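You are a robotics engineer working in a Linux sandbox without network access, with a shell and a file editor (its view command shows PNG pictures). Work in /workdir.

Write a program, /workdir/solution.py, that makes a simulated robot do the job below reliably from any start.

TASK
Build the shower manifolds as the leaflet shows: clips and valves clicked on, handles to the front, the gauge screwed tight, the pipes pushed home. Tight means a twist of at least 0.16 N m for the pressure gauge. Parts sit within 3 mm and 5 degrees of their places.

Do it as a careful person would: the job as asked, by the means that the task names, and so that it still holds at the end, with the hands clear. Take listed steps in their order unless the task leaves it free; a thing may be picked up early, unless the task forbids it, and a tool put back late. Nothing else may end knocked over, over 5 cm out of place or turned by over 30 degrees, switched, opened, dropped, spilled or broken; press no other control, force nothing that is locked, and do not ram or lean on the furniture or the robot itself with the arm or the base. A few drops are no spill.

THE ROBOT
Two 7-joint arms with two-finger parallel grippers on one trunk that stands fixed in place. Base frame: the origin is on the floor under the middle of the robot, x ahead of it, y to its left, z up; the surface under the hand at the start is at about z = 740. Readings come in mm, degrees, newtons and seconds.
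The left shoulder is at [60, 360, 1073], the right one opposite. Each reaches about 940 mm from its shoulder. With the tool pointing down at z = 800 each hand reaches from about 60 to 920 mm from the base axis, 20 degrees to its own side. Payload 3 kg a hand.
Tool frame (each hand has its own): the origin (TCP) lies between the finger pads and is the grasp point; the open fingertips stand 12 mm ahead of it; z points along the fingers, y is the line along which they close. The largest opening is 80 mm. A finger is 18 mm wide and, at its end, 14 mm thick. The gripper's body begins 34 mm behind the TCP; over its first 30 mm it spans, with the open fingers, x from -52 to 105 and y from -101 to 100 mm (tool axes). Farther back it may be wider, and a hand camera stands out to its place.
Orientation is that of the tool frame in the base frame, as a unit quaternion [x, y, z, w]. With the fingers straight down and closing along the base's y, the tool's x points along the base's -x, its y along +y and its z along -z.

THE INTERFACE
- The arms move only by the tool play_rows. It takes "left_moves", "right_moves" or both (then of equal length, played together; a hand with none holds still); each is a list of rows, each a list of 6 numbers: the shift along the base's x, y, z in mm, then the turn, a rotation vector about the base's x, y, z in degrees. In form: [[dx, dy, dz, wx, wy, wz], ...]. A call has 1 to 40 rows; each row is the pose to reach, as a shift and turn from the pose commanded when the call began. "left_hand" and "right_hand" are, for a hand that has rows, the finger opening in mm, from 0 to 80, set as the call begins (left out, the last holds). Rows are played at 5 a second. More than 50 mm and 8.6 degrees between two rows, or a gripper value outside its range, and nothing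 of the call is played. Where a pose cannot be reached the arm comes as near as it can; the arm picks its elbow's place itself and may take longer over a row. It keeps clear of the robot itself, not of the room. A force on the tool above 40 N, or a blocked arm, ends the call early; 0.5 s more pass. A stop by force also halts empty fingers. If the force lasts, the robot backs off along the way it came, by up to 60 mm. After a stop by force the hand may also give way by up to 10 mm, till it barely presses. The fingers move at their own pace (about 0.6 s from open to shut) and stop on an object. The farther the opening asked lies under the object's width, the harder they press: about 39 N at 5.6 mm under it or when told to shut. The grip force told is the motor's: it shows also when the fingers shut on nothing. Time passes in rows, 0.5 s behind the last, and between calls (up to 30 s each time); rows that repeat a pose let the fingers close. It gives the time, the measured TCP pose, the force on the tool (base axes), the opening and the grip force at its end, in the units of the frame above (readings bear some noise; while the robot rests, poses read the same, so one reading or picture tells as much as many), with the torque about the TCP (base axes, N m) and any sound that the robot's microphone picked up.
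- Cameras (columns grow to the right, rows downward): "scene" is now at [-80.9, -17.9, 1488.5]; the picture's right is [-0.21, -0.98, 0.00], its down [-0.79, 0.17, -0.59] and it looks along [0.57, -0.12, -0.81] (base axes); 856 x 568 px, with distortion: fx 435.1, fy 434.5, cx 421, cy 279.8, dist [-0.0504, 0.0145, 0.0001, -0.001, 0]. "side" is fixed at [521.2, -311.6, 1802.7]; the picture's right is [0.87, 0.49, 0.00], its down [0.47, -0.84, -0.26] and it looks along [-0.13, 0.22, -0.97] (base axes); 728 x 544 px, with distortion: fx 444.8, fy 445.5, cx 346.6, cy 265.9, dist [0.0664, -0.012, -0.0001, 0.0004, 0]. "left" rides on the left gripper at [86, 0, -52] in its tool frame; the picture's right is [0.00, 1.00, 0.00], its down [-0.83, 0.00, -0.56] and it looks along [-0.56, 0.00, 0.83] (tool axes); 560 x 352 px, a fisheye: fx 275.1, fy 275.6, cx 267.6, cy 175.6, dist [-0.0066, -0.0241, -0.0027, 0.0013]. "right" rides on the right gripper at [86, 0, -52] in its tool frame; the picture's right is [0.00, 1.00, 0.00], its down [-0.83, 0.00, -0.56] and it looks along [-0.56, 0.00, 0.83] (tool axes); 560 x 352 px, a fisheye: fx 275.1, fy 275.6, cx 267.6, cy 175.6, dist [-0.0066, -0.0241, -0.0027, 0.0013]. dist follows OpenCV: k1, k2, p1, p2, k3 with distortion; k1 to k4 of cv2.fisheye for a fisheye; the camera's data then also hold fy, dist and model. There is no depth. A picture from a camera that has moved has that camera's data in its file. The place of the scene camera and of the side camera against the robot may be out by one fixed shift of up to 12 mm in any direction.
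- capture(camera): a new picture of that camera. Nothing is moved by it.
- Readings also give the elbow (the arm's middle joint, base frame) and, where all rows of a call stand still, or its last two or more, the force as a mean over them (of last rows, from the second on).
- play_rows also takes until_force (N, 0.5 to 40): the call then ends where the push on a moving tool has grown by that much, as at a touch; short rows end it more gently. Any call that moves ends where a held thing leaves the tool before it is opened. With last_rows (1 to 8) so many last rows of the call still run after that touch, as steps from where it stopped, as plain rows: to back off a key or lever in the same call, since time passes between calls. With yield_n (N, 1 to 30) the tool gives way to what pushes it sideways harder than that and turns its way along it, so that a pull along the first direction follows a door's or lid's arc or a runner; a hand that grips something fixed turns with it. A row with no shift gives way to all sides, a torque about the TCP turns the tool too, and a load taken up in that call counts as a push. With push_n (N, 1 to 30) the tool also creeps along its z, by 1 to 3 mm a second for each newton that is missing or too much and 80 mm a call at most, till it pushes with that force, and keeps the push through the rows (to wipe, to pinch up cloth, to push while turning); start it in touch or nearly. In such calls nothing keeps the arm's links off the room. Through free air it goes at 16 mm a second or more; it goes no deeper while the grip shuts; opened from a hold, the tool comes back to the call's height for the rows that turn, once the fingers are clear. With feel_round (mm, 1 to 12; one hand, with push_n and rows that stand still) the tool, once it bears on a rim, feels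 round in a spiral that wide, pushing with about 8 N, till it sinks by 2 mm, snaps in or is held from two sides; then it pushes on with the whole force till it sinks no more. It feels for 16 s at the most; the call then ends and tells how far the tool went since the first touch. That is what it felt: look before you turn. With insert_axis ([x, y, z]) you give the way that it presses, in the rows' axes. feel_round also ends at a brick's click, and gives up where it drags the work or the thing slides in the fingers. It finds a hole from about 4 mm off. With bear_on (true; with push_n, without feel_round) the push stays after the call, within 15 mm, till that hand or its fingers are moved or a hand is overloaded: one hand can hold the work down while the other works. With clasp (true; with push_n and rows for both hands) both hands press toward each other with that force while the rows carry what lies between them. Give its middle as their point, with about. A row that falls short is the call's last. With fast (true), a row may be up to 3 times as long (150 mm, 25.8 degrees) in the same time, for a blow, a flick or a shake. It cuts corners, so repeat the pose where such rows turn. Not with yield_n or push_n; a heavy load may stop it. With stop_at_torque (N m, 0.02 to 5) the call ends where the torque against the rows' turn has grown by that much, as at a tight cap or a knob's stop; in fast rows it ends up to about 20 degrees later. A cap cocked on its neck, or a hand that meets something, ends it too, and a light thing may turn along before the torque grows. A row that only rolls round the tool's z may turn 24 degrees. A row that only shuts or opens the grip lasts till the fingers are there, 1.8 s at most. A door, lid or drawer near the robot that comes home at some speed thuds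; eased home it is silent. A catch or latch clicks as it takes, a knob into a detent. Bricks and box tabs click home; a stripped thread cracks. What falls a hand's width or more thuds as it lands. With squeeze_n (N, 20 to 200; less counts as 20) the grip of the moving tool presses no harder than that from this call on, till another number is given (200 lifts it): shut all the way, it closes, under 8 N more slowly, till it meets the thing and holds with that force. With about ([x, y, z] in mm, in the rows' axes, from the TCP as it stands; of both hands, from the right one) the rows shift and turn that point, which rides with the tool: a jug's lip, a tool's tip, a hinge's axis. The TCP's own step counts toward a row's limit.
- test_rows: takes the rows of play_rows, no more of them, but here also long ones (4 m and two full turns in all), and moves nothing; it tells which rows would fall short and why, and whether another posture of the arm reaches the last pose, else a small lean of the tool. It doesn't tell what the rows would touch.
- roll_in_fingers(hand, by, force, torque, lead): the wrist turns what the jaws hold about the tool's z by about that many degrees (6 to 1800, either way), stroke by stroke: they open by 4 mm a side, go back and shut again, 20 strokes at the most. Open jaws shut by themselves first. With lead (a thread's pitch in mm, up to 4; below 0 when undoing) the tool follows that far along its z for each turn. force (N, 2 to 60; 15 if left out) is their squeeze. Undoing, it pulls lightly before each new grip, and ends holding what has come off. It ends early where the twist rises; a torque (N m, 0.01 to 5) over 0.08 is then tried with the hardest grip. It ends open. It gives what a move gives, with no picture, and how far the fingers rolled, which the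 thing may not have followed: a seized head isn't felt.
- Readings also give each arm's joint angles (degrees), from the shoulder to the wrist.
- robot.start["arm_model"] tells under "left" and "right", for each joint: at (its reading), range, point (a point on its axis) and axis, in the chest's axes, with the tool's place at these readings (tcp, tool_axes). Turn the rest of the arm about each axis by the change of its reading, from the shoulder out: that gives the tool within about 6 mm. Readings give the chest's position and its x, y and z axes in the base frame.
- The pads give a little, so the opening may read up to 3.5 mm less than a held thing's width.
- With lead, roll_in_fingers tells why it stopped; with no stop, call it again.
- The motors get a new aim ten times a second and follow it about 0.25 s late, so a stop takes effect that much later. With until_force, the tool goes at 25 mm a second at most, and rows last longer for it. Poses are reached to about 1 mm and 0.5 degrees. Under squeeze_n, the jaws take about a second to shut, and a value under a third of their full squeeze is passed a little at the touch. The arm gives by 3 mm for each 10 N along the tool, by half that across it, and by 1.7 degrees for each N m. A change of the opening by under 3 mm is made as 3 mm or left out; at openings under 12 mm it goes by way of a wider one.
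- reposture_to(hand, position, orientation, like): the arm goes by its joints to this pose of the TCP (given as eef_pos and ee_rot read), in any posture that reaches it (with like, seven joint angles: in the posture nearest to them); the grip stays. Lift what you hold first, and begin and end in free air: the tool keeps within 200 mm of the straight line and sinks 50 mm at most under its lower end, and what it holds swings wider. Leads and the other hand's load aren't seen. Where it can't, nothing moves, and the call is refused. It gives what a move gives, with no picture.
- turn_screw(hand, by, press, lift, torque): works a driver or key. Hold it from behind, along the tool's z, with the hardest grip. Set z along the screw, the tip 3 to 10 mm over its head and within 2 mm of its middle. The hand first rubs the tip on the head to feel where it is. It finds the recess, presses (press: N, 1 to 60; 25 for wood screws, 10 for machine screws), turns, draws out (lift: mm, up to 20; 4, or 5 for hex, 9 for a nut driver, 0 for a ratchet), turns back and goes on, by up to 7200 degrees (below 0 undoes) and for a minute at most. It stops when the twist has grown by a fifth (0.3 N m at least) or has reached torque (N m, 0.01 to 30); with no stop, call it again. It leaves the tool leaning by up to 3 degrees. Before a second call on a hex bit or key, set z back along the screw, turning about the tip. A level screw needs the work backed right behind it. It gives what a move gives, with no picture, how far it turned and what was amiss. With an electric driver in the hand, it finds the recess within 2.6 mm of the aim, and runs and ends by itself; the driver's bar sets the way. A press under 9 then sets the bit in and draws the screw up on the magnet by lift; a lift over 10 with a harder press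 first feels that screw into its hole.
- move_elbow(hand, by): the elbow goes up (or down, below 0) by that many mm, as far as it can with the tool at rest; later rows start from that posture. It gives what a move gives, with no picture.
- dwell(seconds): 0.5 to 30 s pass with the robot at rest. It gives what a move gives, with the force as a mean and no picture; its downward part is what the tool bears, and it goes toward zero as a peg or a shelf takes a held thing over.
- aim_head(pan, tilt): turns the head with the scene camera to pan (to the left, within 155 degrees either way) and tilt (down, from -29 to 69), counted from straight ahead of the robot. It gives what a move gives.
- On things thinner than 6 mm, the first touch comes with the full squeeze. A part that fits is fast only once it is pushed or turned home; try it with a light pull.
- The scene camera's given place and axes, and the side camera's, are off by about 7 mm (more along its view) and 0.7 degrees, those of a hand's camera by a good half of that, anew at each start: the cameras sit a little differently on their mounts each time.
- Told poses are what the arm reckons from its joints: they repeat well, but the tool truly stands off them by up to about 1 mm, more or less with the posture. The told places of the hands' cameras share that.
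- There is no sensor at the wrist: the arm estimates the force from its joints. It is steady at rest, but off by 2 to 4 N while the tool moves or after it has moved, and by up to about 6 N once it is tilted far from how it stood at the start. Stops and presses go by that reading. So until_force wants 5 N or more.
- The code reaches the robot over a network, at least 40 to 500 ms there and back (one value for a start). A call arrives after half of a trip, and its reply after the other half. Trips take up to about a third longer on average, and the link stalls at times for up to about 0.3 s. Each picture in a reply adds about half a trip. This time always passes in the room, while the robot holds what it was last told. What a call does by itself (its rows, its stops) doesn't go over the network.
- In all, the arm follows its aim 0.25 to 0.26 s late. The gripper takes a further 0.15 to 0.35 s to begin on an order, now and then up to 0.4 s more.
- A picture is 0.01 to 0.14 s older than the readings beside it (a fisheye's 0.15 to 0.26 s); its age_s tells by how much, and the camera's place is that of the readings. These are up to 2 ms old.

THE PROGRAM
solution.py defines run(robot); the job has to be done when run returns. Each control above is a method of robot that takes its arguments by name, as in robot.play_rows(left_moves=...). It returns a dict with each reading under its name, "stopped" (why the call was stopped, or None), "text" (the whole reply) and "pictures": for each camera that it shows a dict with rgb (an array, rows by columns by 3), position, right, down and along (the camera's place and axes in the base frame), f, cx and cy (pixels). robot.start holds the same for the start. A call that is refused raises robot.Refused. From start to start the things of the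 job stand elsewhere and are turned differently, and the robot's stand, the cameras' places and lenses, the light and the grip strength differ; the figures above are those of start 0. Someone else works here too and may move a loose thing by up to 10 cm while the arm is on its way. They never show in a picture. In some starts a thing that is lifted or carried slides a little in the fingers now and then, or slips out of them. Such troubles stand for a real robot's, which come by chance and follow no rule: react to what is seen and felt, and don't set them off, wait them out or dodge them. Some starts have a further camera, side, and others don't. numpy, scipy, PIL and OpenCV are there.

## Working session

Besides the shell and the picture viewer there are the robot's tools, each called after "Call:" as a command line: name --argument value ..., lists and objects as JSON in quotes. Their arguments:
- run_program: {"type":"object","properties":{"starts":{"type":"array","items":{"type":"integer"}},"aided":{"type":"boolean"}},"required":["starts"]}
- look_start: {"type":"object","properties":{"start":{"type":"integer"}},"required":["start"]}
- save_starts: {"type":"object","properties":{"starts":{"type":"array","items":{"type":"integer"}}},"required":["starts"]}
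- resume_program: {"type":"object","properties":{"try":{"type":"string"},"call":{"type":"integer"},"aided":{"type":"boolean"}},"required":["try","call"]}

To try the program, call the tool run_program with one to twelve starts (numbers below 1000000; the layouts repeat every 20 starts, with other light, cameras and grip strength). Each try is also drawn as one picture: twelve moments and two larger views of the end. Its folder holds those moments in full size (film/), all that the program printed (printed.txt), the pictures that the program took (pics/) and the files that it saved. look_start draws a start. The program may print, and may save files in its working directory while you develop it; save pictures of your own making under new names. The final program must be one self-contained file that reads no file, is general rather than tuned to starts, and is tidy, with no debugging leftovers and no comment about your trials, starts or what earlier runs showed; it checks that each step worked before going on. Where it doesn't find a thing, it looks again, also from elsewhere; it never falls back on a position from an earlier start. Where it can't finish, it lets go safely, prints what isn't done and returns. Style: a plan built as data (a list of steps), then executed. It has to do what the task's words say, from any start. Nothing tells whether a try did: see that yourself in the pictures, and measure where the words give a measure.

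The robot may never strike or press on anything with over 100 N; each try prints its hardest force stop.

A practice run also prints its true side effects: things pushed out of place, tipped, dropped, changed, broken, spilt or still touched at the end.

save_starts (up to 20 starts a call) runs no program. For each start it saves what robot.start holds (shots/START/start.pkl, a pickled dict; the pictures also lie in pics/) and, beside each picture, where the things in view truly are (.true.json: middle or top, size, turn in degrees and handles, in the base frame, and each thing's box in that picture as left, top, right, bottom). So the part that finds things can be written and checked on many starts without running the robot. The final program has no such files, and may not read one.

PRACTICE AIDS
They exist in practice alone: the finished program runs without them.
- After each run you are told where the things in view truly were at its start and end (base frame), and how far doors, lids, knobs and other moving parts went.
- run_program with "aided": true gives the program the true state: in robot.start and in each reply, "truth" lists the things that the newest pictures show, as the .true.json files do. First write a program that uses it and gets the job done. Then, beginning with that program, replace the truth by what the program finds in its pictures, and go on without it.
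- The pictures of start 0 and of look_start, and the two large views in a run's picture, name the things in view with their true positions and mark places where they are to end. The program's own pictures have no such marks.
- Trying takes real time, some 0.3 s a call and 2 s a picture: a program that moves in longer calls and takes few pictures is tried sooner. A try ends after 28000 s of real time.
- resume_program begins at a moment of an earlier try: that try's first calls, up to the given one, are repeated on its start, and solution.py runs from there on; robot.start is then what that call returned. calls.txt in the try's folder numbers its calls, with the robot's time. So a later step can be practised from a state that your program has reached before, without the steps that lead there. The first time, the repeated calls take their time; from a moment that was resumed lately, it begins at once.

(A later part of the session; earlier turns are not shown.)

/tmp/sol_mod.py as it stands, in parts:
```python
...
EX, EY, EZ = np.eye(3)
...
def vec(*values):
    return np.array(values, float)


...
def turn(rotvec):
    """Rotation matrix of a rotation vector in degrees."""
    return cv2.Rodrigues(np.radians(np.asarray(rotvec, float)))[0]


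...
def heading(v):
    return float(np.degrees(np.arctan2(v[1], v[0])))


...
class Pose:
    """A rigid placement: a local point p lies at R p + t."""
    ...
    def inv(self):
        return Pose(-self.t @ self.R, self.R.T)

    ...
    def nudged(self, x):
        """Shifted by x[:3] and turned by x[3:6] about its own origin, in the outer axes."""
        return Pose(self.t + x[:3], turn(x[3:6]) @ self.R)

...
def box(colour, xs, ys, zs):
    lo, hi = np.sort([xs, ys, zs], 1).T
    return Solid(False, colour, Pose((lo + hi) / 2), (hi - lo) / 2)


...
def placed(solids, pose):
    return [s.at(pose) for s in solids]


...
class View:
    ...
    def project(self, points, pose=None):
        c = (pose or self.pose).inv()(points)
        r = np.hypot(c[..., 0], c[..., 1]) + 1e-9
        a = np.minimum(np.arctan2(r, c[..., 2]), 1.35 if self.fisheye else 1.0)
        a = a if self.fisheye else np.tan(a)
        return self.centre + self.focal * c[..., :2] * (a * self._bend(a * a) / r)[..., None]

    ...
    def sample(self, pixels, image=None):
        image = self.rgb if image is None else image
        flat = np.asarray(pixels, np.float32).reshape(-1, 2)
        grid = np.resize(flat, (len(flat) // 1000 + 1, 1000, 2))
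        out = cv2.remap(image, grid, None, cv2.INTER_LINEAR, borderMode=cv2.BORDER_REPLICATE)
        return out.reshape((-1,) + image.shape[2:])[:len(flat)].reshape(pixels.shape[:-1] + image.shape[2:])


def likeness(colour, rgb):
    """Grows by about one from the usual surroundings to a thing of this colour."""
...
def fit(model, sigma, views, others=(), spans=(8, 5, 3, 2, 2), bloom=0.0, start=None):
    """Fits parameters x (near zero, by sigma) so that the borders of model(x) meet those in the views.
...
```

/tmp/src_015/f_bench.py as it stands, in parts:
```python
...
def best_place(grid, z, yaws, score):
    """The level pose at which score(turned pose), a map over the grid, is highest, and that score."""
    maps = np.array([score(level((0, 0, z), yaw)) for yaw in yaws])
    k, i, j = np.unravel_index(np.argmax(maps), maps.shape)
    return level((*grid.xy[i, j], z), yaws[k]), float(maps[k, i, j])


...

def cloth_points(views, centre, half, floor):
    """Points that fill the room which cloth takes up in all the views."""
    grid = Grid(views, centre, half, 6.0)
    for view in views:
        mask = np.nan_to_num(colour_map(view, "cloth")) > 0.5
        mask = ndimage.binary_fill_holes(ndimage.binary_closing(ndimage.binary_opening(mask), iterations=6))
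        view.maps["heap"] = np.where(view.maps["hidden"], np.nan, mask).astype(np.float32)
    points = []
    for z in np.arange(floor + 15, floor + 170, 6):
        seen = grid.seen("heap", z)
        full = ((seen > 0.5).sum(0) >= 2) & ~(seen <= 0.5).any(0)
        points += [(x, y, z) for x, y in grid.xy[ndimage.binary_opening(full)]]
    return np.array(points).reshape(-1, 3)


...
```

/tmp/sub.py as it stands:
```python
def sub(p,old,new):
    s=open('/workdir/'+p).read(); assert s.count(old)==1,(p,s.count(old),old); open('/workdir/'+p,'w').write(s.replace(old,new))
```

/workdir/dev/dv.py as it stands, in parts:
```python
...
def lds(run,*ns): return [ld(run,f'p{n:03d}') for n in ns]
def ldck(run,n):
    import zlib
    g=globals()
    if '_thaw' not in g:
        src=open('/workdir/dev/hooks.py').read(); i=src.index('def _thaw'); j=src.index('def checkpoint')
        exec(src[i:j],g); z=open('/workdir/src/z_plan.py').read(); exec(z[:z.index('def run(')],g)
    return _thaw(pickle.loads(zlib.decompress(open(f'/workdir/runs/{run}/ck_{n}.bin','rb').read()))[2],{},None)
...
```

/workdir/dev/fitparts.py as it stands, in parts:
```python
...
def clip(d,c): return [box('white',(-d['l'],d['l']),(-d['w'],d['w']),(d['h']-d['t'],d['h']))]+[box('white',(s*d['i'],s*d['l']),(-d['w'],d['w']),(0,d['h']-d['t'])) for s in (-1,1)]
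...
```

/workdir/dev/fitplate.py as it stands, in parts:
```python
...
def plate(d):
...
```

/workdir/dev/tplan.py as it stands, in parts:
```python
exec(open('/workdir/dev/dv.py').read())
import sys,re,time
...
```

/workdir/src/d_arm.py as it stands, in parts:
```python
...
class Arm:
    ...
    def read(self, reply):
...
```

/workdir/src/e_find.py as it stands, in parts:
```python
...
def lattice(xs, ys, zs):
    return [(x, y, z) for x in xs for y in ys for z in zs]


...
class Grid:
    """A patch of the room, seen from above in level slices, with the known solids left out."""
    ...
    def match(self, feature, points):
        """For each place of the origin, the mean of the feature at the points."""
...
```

View /tmp/a.png

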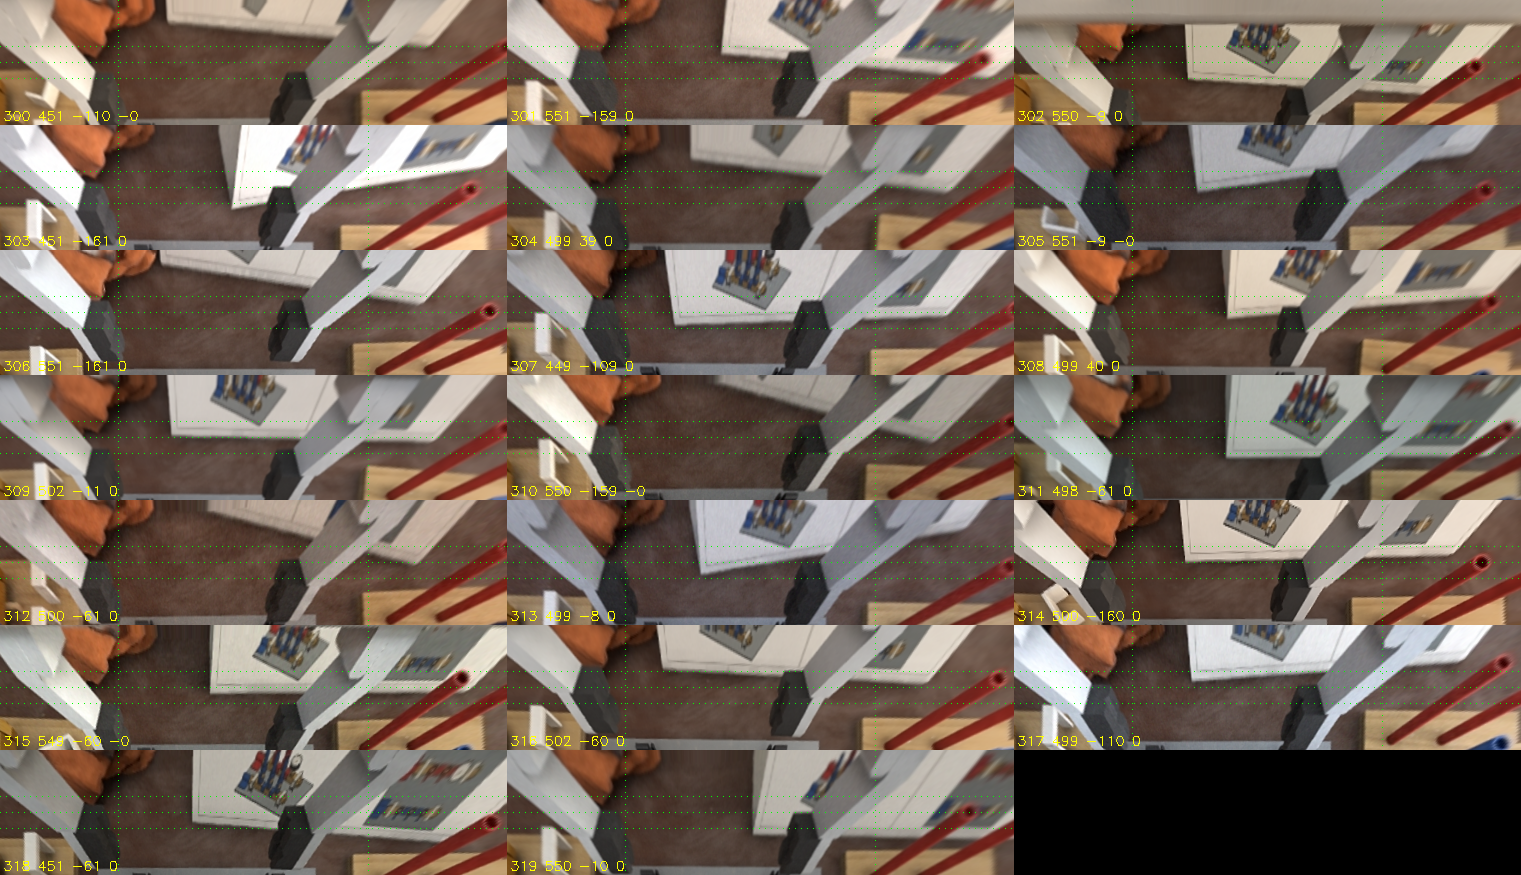

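```bash
cd /workdir && cat src/c_vision.py; sed -n 110,185p src/e_find.py
```

```text
# ---------------------------------------------------------------- pictures

class View:
    """A picture with its camera's pose (x right, y down, z along)."""

    def __init__(self, picture, mount=None):
        self.picture = picture
        self.rgb = np.asarray(picture["rgb"], np.float32)
        self.fisheye = picture.get("model") == "fisheye"
        self.focal = vec(picture["f"], picture.get("fy", picture["f"]))
        self.centre = vec(picture["cx"], picture["cy"])
        self.k = np.concatenate([np.asarray(picture.get("dist", []), float), np.zeros(5)])
        axes = np.array([picture["right"], picture["down"], picture["along"]], float).T
        self.told = Pose(picture["position"], Rotation.from_matrix(axes).as_matrix())
        self.pose = self.told if mount is None else self.told @ mount
        self.tool, self.blockers, self.maps = None, [], {}

    def _bend(self, s):
        k = self.k
        if self.fisheye:
            return 1 + s * (k[0] + s * (k[1] + s * (k[2] + s * k[3])))
        return 1 + s * (k[0] + s * (k[1] + s * k[4]))

    def project(self, points, pose=None):
        c = (pose or self.pose).inv()(points)
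        r = np.hypot(c[..., 0], c[..., 1]) + 1e-9
        a = np.minimum(np.arctan2(r, c[..., 2]), 1.35 if self.fisheye else 1.0)
        a = a if self.fisheye else np.tan(a)
        return self.centre + self.focal * c[..., :2] * (a * self._bend(a * a) / r)[..., None]

    def rays(self, pixels):
        q = (np.asarray(pixels, float) - self.centre) / self.focal
        r = np.linalg.norm(q, axis=-1) + 1e-9
        a = r
        for _ in range(8):
            a = r / self._bend(np.minimum(a * a, 2.0))
        a = a if self.fisheye else np.arctan(a)
        return np.concatenate([q * (np.sin(a) / r)[..., None], np.cos(a)[..., None]], -1) @ self.pose.R.T

    def inside(self, pixels, margin=4):
        size = vec(self.rgb.shape[1], self.rgb.shape[0])
        ok = ((pixels > margin) & (pixels < size - 1 - margin)).all(-1)
        if self.fisheye:
            ok &= np.linalg.norm((pixels - self.centre) / self.focal, axis=-1) < 0.93
        return ok

    def sample(self, pixels, image=None):
        image = self.rgb if image is None else image
        flat = np.asarray(pixels, np.float32).reshape(-1, 2)
        grid = np.resize(flat, (len(flat) // 1000 + 1, 1000, 2))
        out = cv2.remap(image, grid, None, cv2.INTER_LINEAR, borderMode=cv2.BORDER_REPLICATE)
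        return out.reshape((-1,) + image.shape[2:])[:len(flat)].reshape(pixels.shape[:-1] + image.shape[2:])


def likeness(colour, rgb):
    """Grows by about one from the usual surroundings to a thing of this colour."""
    r, g, b = rgb[..., 0], rgb[..., 1], rgb[..., 2]
    if colour == "red":
        return np.clip(((r - g - np.maximum(g - b, 0)) / (r + g + 12) - 0.12) / 0.2, 0, 1)
    if colour == "blue":
        return np.clip((b - r) / (b + r + 12), -0.05, 0.32) / 0.16
    if colour == "copper":
        return (r - g) / (r + g + 12) / 0.13
    if colour == "brass":
        return (r + g - 2 * b) / (r + g + 2 * b + 24) / 0.25
    if colour in ("white", "grey"):
        return np.log(b + 10) / 0.4
    return -np.log(r + g + b + 30) / 0.45


def shade(rgb):
    """Brightness and warmth, in units of what tells a pale face from its surroundings."""
    return np.log(rgb + 15) @ np.float32([[1.33, 5], [1.33, 0], [1.33, -5]])


def contrast(inner, inside, outside):
    """How clearly pairs of samples show borders of these colours, from 0 to 1. A pale face may be lighter or darker."""
    step = np.zeros(inside.shape[:-1])
    for colour in set(inner):
        a, b = inside[inner == colour], outside[inner == colour]
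        if colour == "pale":
            step[inner == colour] = np.linalg.norm(shade(a) - shade(b), axis=-1)
        else:
            step[inner == colour] = likeness(colour, a) - likeness(colour, b)
    return np.clip(step, 0, 1)


RANK = {"hole": 9, "red": 8, "blue": 8, "black": 7, "pale": 6, "white": 6, "copper": 5, "grey": 3, "brass": 2}
# Points on borders: the solid, the place on it and in the room, the pixel, the outward normal, the colour inside.
Borders = namedtuple("Borders", "index u points pixels normal inner")


def outline(view, solids, others, pose, step=3.5):
    """The borders of the solids' colours and pale faces that show to a camera at the pose."""
    parts = []
    for i, s in enumerate(solids):
        if s.colour in RANK:
            u, tangent = s.edges(pose.t, step * np.linalg.norm(s.pose.t - pose.t) / view.focal[0])
            parts.append((np.full(len(u), i), u, s.pose(u * s.half), tangent))
    index, u, points, tangent = (np.concatenate(column) for column in zip(*parts))
    pixels = view.project(points, pose)
    along = view.project(points + 0.2 * tangent, pose) - pixels
    normal = unit(along)[:, ::-1] * vec(1, -1)
    offsets = vec(-2.2, -0.25, 0.25, 2.2)
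    rays = view.rays(pixels[:, None] + offsets[:, None] * normal[:, None]) @ view.pose.R @ pose.R.T
    everything = solids + others
    depth, hit = (a.reshape(-1, 4) for a in cast(everything, pose.t, rays.reshape(-1, 3)))
    colours = np.array([s.colour for s in everything] + [""])[hit]
    rank = np.array([RANK.get(s.colour, 0.0) for s in everything] + [0.0])[hit]
    for i in np.unique(hit[colours == "pale"]):
        faces = everything[i].normals(pose.t + rays[hit == i] * depth[hit == i][:, None])
        rank[hit == i] += (faces @ vec(0.05, 0.11, 0.5)).round(3)
    same = (colours[:, :-1] == colours[:, 1:]) & (rank[:, :-1] == rank[:, 1:])
    flip = rank[:, 2] > rank[:, 1]
    normal[flip] *= -1
    inner = np.where(flip, colours[:, 2], colours[:, 1])
    distance = np.linalg.norm(points - pose.t, axis=1)
    keep = view.inside(pixels) & ~same[:, 1] & (colours != "unseen").all(1)
    keep &= np.where(inner == "pale", np.where(flip, same[:, 2], same[:, 0]), same[:, 0] & same[:, 2])
    keep &= ((hit[:, 1] == index) | (hit[:, 2] == index)) & (depth[:, 1:3].min(1) > distance - 4)
    keep &= ~((hit >= len(solids)) & (depth < distance[:, None] - 4)).any(1)
    inner = np.where((inner == "white") & (colours == "grey").any(1), "pale", inner)
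    return Borders(*(column[keep] for column in (index, u, points, pixels, normal, inner)))


def find_borders(view, pixels, normal, inner, span):
    """How far along each normal the border truly lies, and how clearly it shows."""
    t = np.arange(-span - 2.5, span + 2.51, 0.5)
    line = pixels[:, None] + t[:, None] * normal[:, None]
    side = normal[:, None, ::-1] * vec(1, -1)
    profile = (view.sample(line - side) + view.sample(line) + view.sample(line + side)) / 3
    step = contrast(inner, profile[:, 2:-8], profile[:, 8:-2])
    slope = np.linalg.norm(profile[:, 4:-6] - profile[:, 6:-4], axis=2)
    best = np.argmax(step * np.sqrt(slope) * np.exp(-0.5 * (t[5:-5] / span) ** 2), 1)
    rows = np.arange(len(pixels))
    window = profile[rows[:, None], best[:, None] + np.arange(11)]
    change = window[:, :3].mean(1) - window[:, -3:].mean(1)
    fall = np.maximum(((window[:, :-1] - window[:, 1:]) * unit(change)[:, None]).sum(2), 0)
    fall = np.maximum(fall - 0.3 * fall.max(1, keepdims=True), 0)
    offset = t[5:-5][best] + fall @ (np.arange(10) * 0.5 - 2.25) / (fall.sum(1) + 1e-6)
    return offset, np.clip(step[rows, best] * 2 - 0.3, 0, 1) * np.clip(np.linalg.norm(change, axis=1) / 25, 0, 1)


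def fit(model, sigma, views, others=(), spans=(8, 5, 3, 2, 2), bloom=0.0, start=None):
    """Fits parameters x (near zero, by sigma) so that the borders of model(x) meet those in the views.

    model(x) gives for each view the camera's pose and the solids; bloom is by how many pixels blur may swell or shrink them.
    Returns x, the share of the borders that were met, and their number.
    """
    sigma = np.asarray(sigma, float)
    free = np.flatnonzero(sigma > 0)
    x, share, count = np.zeros(len(sigma)) if start is None else np.array(start), 0.0, 0
    for span in spans:
        marks = []
        for view, (pose, solids) in zip(views, model(x)):
            index, u, points, pixels, normal, inner = outline(view, solids, list(others) + view.blockers, pose)
            offset, weight = find_borders(view, pixels, normal, inner, span) if len(u) else (u[:, 0], u[:, 0])
            slack = np.maximum(1.1, 0.55 * view.focal[0] / np.linalg.norm(points - pose.t, axis=1))
            marks.append((index, u, pixels + offset[:, None] * normal, normal, weight, slack))
        weight, slack = (np.concatenate([mark[k] for mark in marks]) for k in (4, 5))
        if len(weight) < 8:
            return x, 0.0, 0

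        def misses(y):
            out = []
            for view, (pose, solids), (index, u, target, normal, *_) in zip(views, model(y), marks):
                axes = np.array([s.pose.R * s.half for s in solids])[index]
                points = np.einsum("nij,nj->ni", axes, u) + np.array([s.pose.t for s in solids])[index]
                out.append(((view.project(points, pose) - target) * normal).sum(1))
            return np.concatenate(out)

        first = misses(x)
        J = np.stack([(misses(x + 0.02 * np.eye(len(x))[k]) - first) / 0.02 for k in free], 1)
        J, firmness = np.column_stack([J, np.ones(len(J))]), np.append(sigma[free], bloom + 1e-3) ** -2
        r = first
        for scale in np.geomspace(span, max(0.6, span / 5), 6):
            w = weight / (1 + (r / scale) ** 2) ** 2 / 1.08
            H = J.T @ (J * w[:, None]) + np.diag(firmness)
            dx = -np.linalg.solve(H, J.T @ (w * first) + np.append(x[free], 0) * firmness)
            r = first + J @ dx
        x[free] += dx[:-1]
        share, count = float(np.mean((np.abs(r) < slack) & (weight > 0.25))), len(r)
    return x, share, count


    hit = cast(solids, view.pose.t, view.rays(grid).reshape(-1, 3))[1].reshape(grid.shape[:2]) >= 0
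    return np.kron(ndimage.binary_dilation(hit) | ~view.inside(grid, 1), np.ones((2, 2), bool))[:height, :width]


def colour_map(view, colour):
    """How much each pixel looks like the colour, from 0 to 1; NaN where the hand hides the room."""
    if colour not in view.maps:
        rgb = cv2.GaussianBlur(view.rgb, (0, 0), 0.7)
        r, g = rgb[..., 0], rgb[..., 1]
        if colour in ("white", "black"):
            light = likeness(colour, rgb)
            out = np.clip(1.6 * cv2.morphologyEx(light, cv2.MORPH_TOPHAT, np.ones((61, 61))) - 0.4, 0, 1)
            out *= np.clip((rgb.min(2) / (rgb.max(2) + 1) - 0.58) / 0.14, 0, 1)
        elif colour == "blue":
            out = np.clip(likeness(colour, rgb) - 0.8, 0, 1)
        elif colour == "cloth":
            out = np.clip(((r - g) / (r + g + 12) - 0.18) / 0.06, 0, 1)
        else:
            out = likeness(colour, rgb)
        if "hidden" not in view.maps:
            view.maps["hidden"] = covered(view, view.blockers)
        view.maps[colour] = np.where(view.maps["hidden"], np.nan, out).astype(np.float32)
    return view.maps[colour]


class Grid:
    """A patch of the room, seen from above in level slices, with the known solids left out."""

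    def __init__(self, views, centre, half, cell=2.0, known=()):
        self.views, self.cell, self.slices, self.slopes = views, cell, {}, {}
        self.masks = [np.where(covered(view, [*known, *view.blockers]), np.nan, 0).astype(np.float32) for view in views]
        axes = [c + np.arange(-h, h, cell) for c, h in zip(centre, half)]
        self.xy = np.stack(np.meshgrid(*axes, indexing="ij"), -1)

    def level_cut(self, images, z):
        points = np.dstack([self.xy, np.full(self.xy.shape[:2], z)])
        return [view.sample(view.project(points), image) for view, image in zip(self.views, images)]

    def seen(self, feature, z):
        """How much a feature shows at this height in each view: a colour, or an edge across a heading."""
        if isinstance(feature, str):
            return np.array(self.level_cut([colour_map(v, feature) + m for v, m in zip(self.views, self.masks)], z))
        if z not in self.slopes:
            cuts = self.level_cut([shade(v.rgb) + m[..., None] for v, m in zip(self.views, self.masks)], z)
            self.slopes[z] = [np.array([cv2.Sobel(cut, -1, j, 1 - j) / 4 for cut in cuts]) for j in (0, 1)]
        (gx, gy), c, s = self.slopes[z], float(np.cos(np.radians(feature))), float(np.sin(np.radians(feature)))
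        across, along = c * gx + s * gy, c * gy - s * gx
        return np.clip(np.hypot(across[..., 0], across[..., 1]) - np.hypot(along[..., 0], along[..., 1]), 0, 1)

    def agreed(self, feature, z):
        """The feature at this height as far as the views agree on it."""
        key = (feature, round(z / 3))
        if key not in self.slices:
            seen = self.seen(feature, 3.0 * key[1])
            count = (~np.isnan(seen)).sum(0)
            mean = np.nansum(seen, 0) / np.maximum(count, 1)
            least = np.nan_to_num(np.fmin.reduce(seen, 0))
            self.slices[key] = ((mean + least) / 2 * np.where(count < min(2, len(seen)), 0.8, 1)).astype(np.float32)
        return self.slices[key]

    def match(self, feature, points):
        """For each place of the origin, the mean of the feature at the points."""
        total = np.zeros(self.xy.shape[:2], np.float32)
        n, m = total.shape
        for x, y, z in points:
            i, j = round(x / self.cell), round(y / self.cell)
            if abs(i) < n and abs(j) < m:
                total[max(0, -i):n - max(0, i), max(0, -j):m - max(0, j)] += \
                    self.agreed(feature, z)[max(0, i):n + min(0, i), max(0, j):m + min(0, j)]
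        return total / len(points)

    def probe(self, probes, colour, pose):
        """For each place of the origin, how well the probes tell of a part at this pose."""
        if probes in EDGE_PROBES:
            a, b = (self.match(round(heading(pose.R @ across) / 18) % 10 * 18, pose(points))
                    for points, across in EDGE_PROBES[probes])
```

```bash
cd /workdir && cat src/g_move.py
```

```text
# ---------------------------------------------------------------- moving about

MARGIN = 14.0


class Space:
    """The room that one hand has, with the part that it holds."""

    def __init__(self, bench, points):
        self.bench, self.points = bench, points

    def room(self, solids, far=25.0):
        """The least gap between the solids and anything else."""
        corners = np.vstack([s.corners() for s in solids])
        lo, hi = corners.min(0) - far, corners.max(0) + far
        near = self.points[self.points[:, 2] > lo[2]]
        near = near[((near > lo) & (near < hi)).all(1)]
        gap = min(far, float((corners[:, 2] - self.bench.floor(corners)).min()) + 3)
        return clearance(near, solids, gap) if len(near) else gap


def outfit(pose, opening, part=None, grip=None):
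    """The solids of a hand at a pose, with those of the part in it."""
    return placed(hand_solids(opening), pose) + (placed(part.shape, pose @ grip) if part else [])


def raised(pose, height):
    return Pose((pose.t[0], pose.t[1], max(height, pose.t[2])), pose.R)


def backed(tool, distance):
    return tool.shifted(-distance * tool.R[:, 2])


def facing(yaw, tilt=0.0):
    """A tool that points down, turned by yaw and leaning by tilt with its camera up."""
    return turn(yaw * EZ) @ turn(tilt * EY) @ DOWN


class Crew:
    """The robot with its two arms at the bench."""

    def __init__(self, robot):
        self.robot, self.bench = robot, None
        self.arms = {side: Arm(robot, side) for side in ("left", "right")}
        self.done, self.sought, self.failed, self.mistaken = set(), None, [], []

    def other(self, arm):
        return self.arms["left" if arm.side == "right" else "right"]

    def nearest(self, point):
        return self.arms["left" if point[1] > 0 else "right"]

    def forget(self, part):
        """Takes the part off the bench's lists; if it was mounted, its step is to be done again."""
        if part.step:
            del self.bench.mounted[part.step.name]
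            self.done.discard(part.step.name)
            part.step = None
        else:
            self.bench.loose.remove(part)

    def space(self, arm):
        mate = self.other(arm)
        hand = surface_points(outfit(mate.pose, mate.opening, mate.part, mate.grip), 9.0)
        return Space(self.bench, np.vstack([self.bench.obstacles(), hand]))

    def park(self, arm, work=None):
        """Takes the hand out to its side, well away from the plate and from where the other hand is to work."""
        x, y, _ = self.bench.plate.t
        out = np.clip(400 + (y if work is None else work[1]) * arm.outward, 470 + y * arm.outward, 760)
        aside = Pose((np.clip(x - 30, 430, 520), out * arm.outward, self.bench.table + 250), DOWN)
        miss = (arm.goal.t - aside.t) * vec(1, arm.goal.t[1] * arm.outward < out, 1)
        if np.linalg.norm(miss) > 30:
            self.fly(arm, aside)

    def travel(self, arm, target, opening=None, onward=50.0):
        """Goes to the target, with the other hand out of the way unless it holds something."""
        if not self.other(arm).part:
            self.park(self.other(arm), target.t)
        self.sought = (arm, target)
        self.fly(arm, target, opening, onward)

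    def fly(self, arm, target, opening=None, onward=0.0):
        """Up as far as needed, across and down to the target; if need be by a detour, on which the posture may change.

        onward is how far the tool must be free to go on along its fingers from there.
        """
        space, start, width = self.space(arm), arm.goal, max(arm.opening, opening or 0)
        beyond = backed(target, -onward)

        def free(poses):
            return all(space.room(outfit(pose, width, arm.part, arm.grip), MARGIN) >= MARGIN for pose in poses)

        def leg(a, b):
            for height in np.arange(max(a.t[2], b.t[2]), self.bench.table + 460, 15):
                ends = [raised(a, height), raised(b, height)]
                if free(arm.path(ends, 18, 9)):
                    return ends
            raise Trouble(f"no free way for the {arm.side} hand")

        def pruned(*poses):
            return [p for before, p in zip((arm.goal, *poses), poses) if max(p.gap(before)) > 0.5] or poses[-1:]

        route = pruned(*leg(start, target), target)
        if not arm.can_follow(*route, beyond):
            first, second = arm.at_ease(start), arm.at_ease(target)
            out, across, back = leg(start, first), leg(first, second), leg(second, target)
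            route = pruned(*out, *across, *back, target)
            if not arm.can_follow(*route, beyond):
                height = max(across[0].t[2] + 60, self.bench.table + 280)
                arm.move(*pruned(*out, raised(first, height)))
                if arm.pose.t[2] < height - 40 and not free(arm.sweep(raised(second, height))):
                    raise Trouble(f"the {arm.side} arm has no room to change its posture")
                arm.reposture(raised(second, height))
                route = pruned(*back, target)
        why = arm.move(*route, opening=opening)
        if why == "short" and arm.pose.gap(target)[0] < 25:
            why = arm.move(target)
        if why:
            raise Trouble(f"the {arm.side} arm stopped on its way ({why})")

    def glance(self, arm, spot, distance, yaw, tilt):
        """A picture of the spot; yaw counts toward the robot's middle."""
        space = Space(self.bench, self.bench.obstacles())
        for farther, more in ((0, 0), (0, 12), (0, -12), (60, 0), (0, 24), (60, 12), (60, -12)):
            pose = arm.viewpoint(spot, distance + farther, -arm.outward * yaw, tilt + more)
            if arm.kin.solve(pose) is not None and space.room(outfit(pose, 80)) > 15:
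                self.travel(arm, pose, opening=80, onward=0.0)
                return [arm.look()]
        log("  no viewpoint", spot, distance, yaw, tilt)  #DEV
        return []

    def look_round(self, arm, spot, ways):
        return [view for way in ways for view in self.glance(arm, spot, *way)]
```

```bash
cd /workdir && cp -r src /tmp/src_bak3 && python3 - <<'P'
exec(open('/tmp/sub.py').read())
sub('src/e_find.py','''        elif colour == "cloth":
''','''        elif colour == "paper":
            light = likeness("white", rgb)
            out = np.clip(light - np.percentile(light, 25) - 0.7, 0, 1)
        elif colour == "cloth":
''')
sub('src/f_bench.py','''def cloth_points(''','''def spot_leaflet(views, near, z):
    """The pose of the leaflet's foot: the line at which the dark table ends and the pale sheet begins."""
    grid = Grid(views, near, (110, 400), 3.0)
    sheet, table = (lattice([x], range(-205, 206, 10), [0]) for x in (5, -5))
    return best_place(grid, z, range(-20, 21), lambda pose: grid.match("paper", pose(sheet)) - grid.match("paper", pose(table)))


def cloth_points(''')
P
cat > /tmp/t.py <<'P'
exec(open('dev/dv.py').read())
import os,time
ims=[]
for n in range(300,320):
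    run=f'03{0 if n<310 else 1}_start{n}'
    crew=ldck(run,3)
    b=crew['bench'] if isinstance(crew,dict) else crew.bench
    vs=lds(run,*range(1,9))
    res=[]
    for use in (vs[5:],vs[:5],vs):
        t=time.time(); pose,s=spot_leaflet(use,b.plate((220,-150,0))[:2],b.table); res.append(pose)
        print(n,b.plate.inv()(pose.t)[:2].round(),round(heading(pose.R[:,0])),round(s,2),round(time.time()-t,1),end=' | ')
    print()
    v=vs[0]
    X,Y=np.meshgrid(np.arange(300,100,-1.6),np.arange(330,-480,-1.6),indexing='ij')
    P=b.plate(np.stack([X,Y,np.full_like(X,-6.0)],-1))
    im=np.nan_to_num(v.sample(v.project(P))).astype(np.uint8).copy()
    for pose,c in zip(res[:2],((0,255,0),(255,0,255))):
        q=b.plate.inv()(pose([(0,-210,0),(0,210,0)]))
        cv2.line(im,*[(int((330-p[1])/1.6),int((300-p[0])/1.6)) for p in q],c,1)
    cv2.putText(im,f'{n}',(3,120),0,0.45,(255,255,0),1)
    ims.append(im)
sheet(ims,3,'/tmp/a.png')
P
python3 /tmp/t.py
```

```text
300 [ 227. -355.] -6 0.48 0.1 | 300 [ 248. -145.] -6 0.68 0.2 | 300 [ 248. -145.] -6 0.95 0.1 | 
301 [ 191. -295.] -5 0.65 0.1 | 301 [ 197. -214.] -6 0.7 0.2 | 301 [ 197. -226.] -5 0.88 0.1 | 
302 [ 173. -154.] -3 0.61 0.1 | 302 [ 164. -124.] -4 0.77 0.2 | 302 [ 170. -136.] -3 0.58 0.1 | 
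303 [ 203. -250.] 10 0.87 0.1 | 303 [ 194. -229.] 9 0.63 0.2 | 303 [ 200. -247.] 10 0.96 0.1 | 
304 [ 209. -295.] -6 0.54 0.1 | 304 [ 221. -172.] -7 0.69 0.2 | 304 [ 221. -169.] -7 0.92 0.1 | 
305 [ 221. -169.] 8 0.7 0.1 | 305 [ 227. -190.] 7 0.65 0.2 | 305 [ 224. -169.] 7 0.87 0.1 | 
306 [ 221. -325.] -9 0.5 0.1 | 306 [ 245. -142.] -9 0.78 0.2 | 306 [ 248. -130.] -9 0.96 0.1 | 
307 [ 179. -139.] 2 0.78 0.1 | 307 [ 188. -172.] 2 0.79 0.2 | 307 [ 185. -145.] 1 0.85 0.1 | 
308 [ 209. -226.] 6 0.77 0.1 | 308 [ 206. -220.] 5 0.68 0.2 | 308 [ 209. -226.] 6 0.92 0.1 | 
309 [ 203. -154.] 0 0.61 0.1 | 309 [ 200. -157.] -1 0.8 0.2 | 309 [ 203. -151.] 0 0.93 0.1 | 
310 [ 182. -334.] -18 0.44 0.1 | 310 [ 254. -127.] -15 0.68 0.2 | 310 [ 251. -124.] -17 0.66 0.1 | 
311 [ 185. -223.] 0 0.69 0.1 | 311 [ 176. -199.] -3 0.51 0.2 | 311 [ 185. -223.] 0 0.72 0.1 | 
312 [ 236. -175.] -16 0.53 0.1 | 312 [ 251. -136.] -15 0.66 0.2 | 312 [ 251. -130.] -16 0.79 0.1 | 
313 [ 215. -178.] 10 0.79 0.1 | 313 [ 218. -184.] 9 0.62 0.2 | 313 [ 218. -184.] 9 0.91 0.2 | 
314 [ 209. -151.] 2 0.59 0.1 | 314 [ 206. -157.] 1 0.8 0.2 | 314 [ 209. -160.] 2 0.96 0.2 | 
315 [ 200. -202.] 0 0.63 0.1 | 315 [ 191. -202.] 0 0.65 0.2 | 315 [ 197. -211.] 0 0.79 0.2 | 
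316 [ 215. -139.] -2 0.63 0.1 | 316 [ 218. -133.] -4 0.48 0.2 | 316 [ 218. -133.] -4 0.67 0.2 | 
317 [ 221. -163.] 5 0.59 0.1 | 317 [ 224. -160.] 4 0.73 0.2 | 317 [ 224. -169.] 4 0.99 0.2 | 
318 [ 167. -190.] -5 0.74 0.1 | 318 [ 170. -175.] -5 0.9 0.2 | 318 [ 170. -184.] -5 0.91 0.2 | 
319 [ 164. -265.] 0 0.86 0.1 | 319 [ 161. -253.] 0 0.63 0.2 | 319 [ 161. -277.] 0 0.87 0.2 | 
```

View /tmp/a.png

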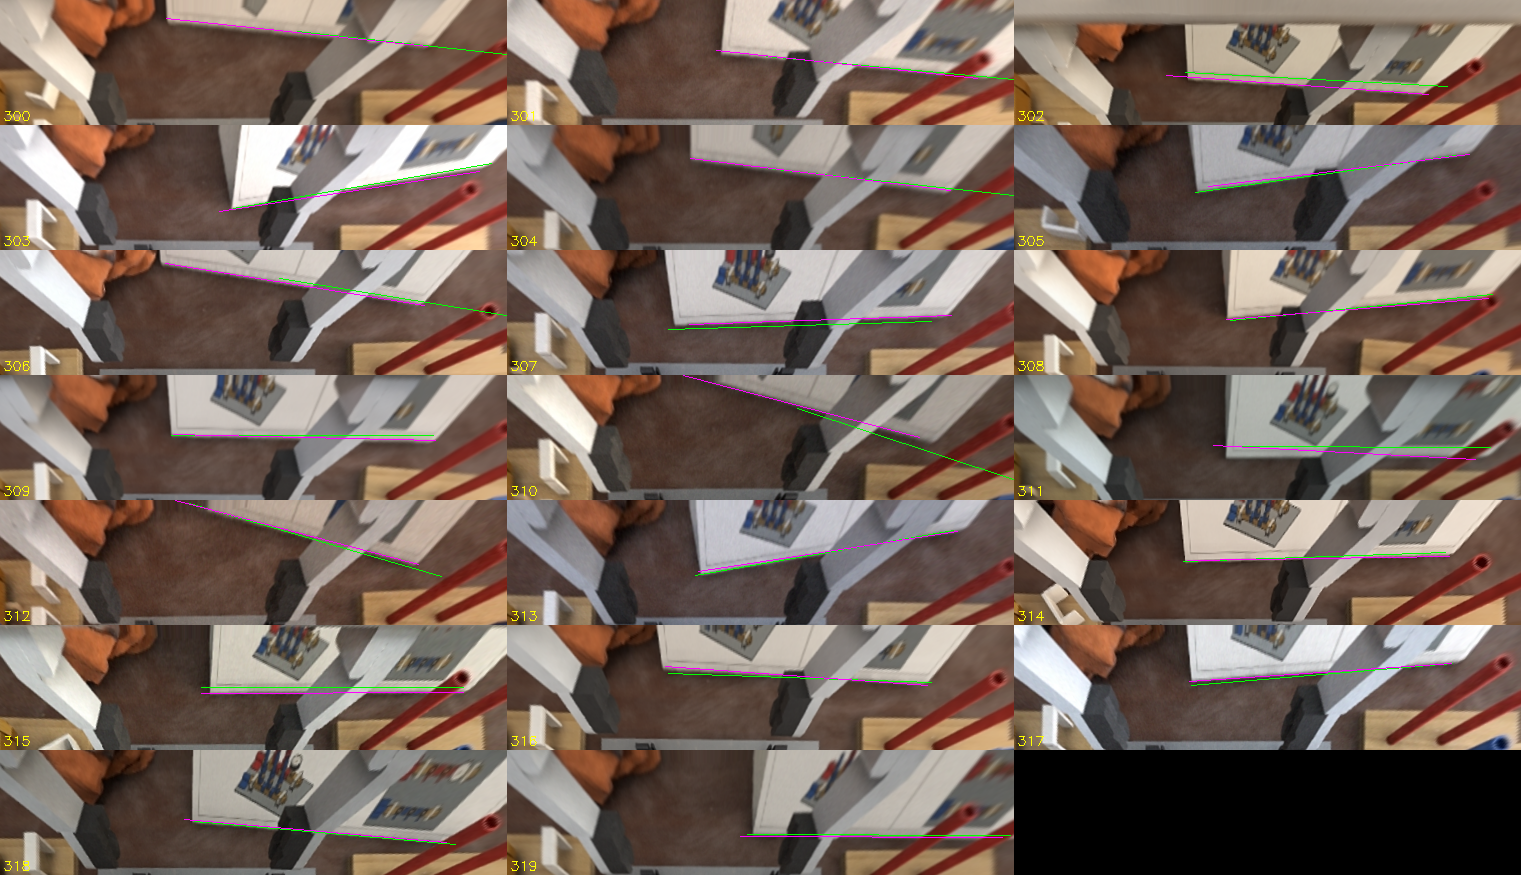

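```bash
cd /workdir && cat > /tmp/t.py <<'P'
exec(open('dev/dv.py').read())
import os,time
ims=[]
for n in range(300,320):
    run=f'03{0 if n<310 else 1}_start{n}'
    crew=ldck(run,3)
    b=crew['bench'] if isinstance(crew,dict) else crew.bench
    arms=crew['arms'] if isinstance(crew,dict) else crew.arms
    vs=lds(run,*range(1,9))
    for v in vs: v.pose=v.told@arms['right'].mount
    pose,s=spot_leaflet(vs,b.plate((220,-150,0))[:2],b.table)
    def sol(x): return placed([box("white",(0,1),(-210-x[4],210+x[4]),(0,297))],pose.nudged(vec(x[0],x[1],0,0,0,x[2]))@Pose(R=turn((22+x[3])*EY)))
    x,share,c=fit(lambda x:[(v.pose,sol(x)) for v in vs],(5,15,2,6,5),vs,spans=(20,14,9,5,3))
    print(n,b.plate.inv()(pose.t)[:2].round(),round(heading(pose.R[:,0])),round(s,2),x.round(1),round(share,2),c)
P
python3 /tmp/t.py
```

```text
300 [ 251. -139.] -6 0.98 [-1.3 -5.3  0.1  6.7  2. ] 0.87 368
301 [ 200. -226.] -5 0.88 [-0.9  2.6 -0.1  4.5  0.8] 0.87 405
302 [ 173. -154.] -3 0.9 [ 0.  -0.1 -0.4  5.7  1.2] 0.92 365
303 [ 203. -250.] 10 0.99 [0.1 2.1 0.1 4.9 0.6] 0.96 414
304 [ 224. -178.] -7 0.94 [ 2.6  9.4 -0.8 62.4  3.2] 0.64 343
305 [ 221. -172.] 8 1.0 [-0.7  4.  -0.2  3.8  0.9] 0.95 383
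306 [ 251. -130.] -9 0.99 [-0.6 -4.3 -0.2  3.9  2.6] 0.86 316
307 [ 182. -145.] 2 0.96 [-0.4 -0.8 -0.   3.5  0.7] 0.87 421
308 [ 209. -220.] 5 0.96 [ 2.3 -2.   0.3  3.6  0.1] 0.96 424
309 [ 206. -151.] -1 0.95 [-0.6  1.  -0.1  4.5  0.9] 0.89 379
310 [ 245. -127.] -16 0.96 [-2.8 -7.6 -0.   6.8  1.7] 0.84 277
311 [ 185. -223.] 0 0.87 [-0.   5.2  0.2  4.7  0.5] 0.76 409
312 [ 251. -124.] -16 0.97 [-1.8 -4.6 -0.2  4.8  2.3] 0.78 290
313 [ 218. -184.] 10 0.99 [-0.2  3.1 -0.4  3.6  0.9] 0.97 406
314 [ 209. -157.] 1 1.0 [ 1.2 -0.3  0.1  3.5  0.6] 0.94 361
315 [ 200. -211.] 0 0.88 [-0.1 -2.5  0.3  4.4  0.5] 0.93 392
316 [ 215. -130.] -2 0.97 [ 1.4 -3.4 -0.4  4.2  0.7] 0.91 383
317 [ 224. -169.] 4 0.98 [-0.6  5.1 -0.   4.6  0.6] 0.95 363
318 [ 170. -184.] -5 0.92 [-0.3 -2.5  0.2  3.7  0.4] 0.92 472
319 [ 164. -277.] 0 0.88 [ 0.2  4.8 -0.6  6.5  0.5] 0.91 425
```

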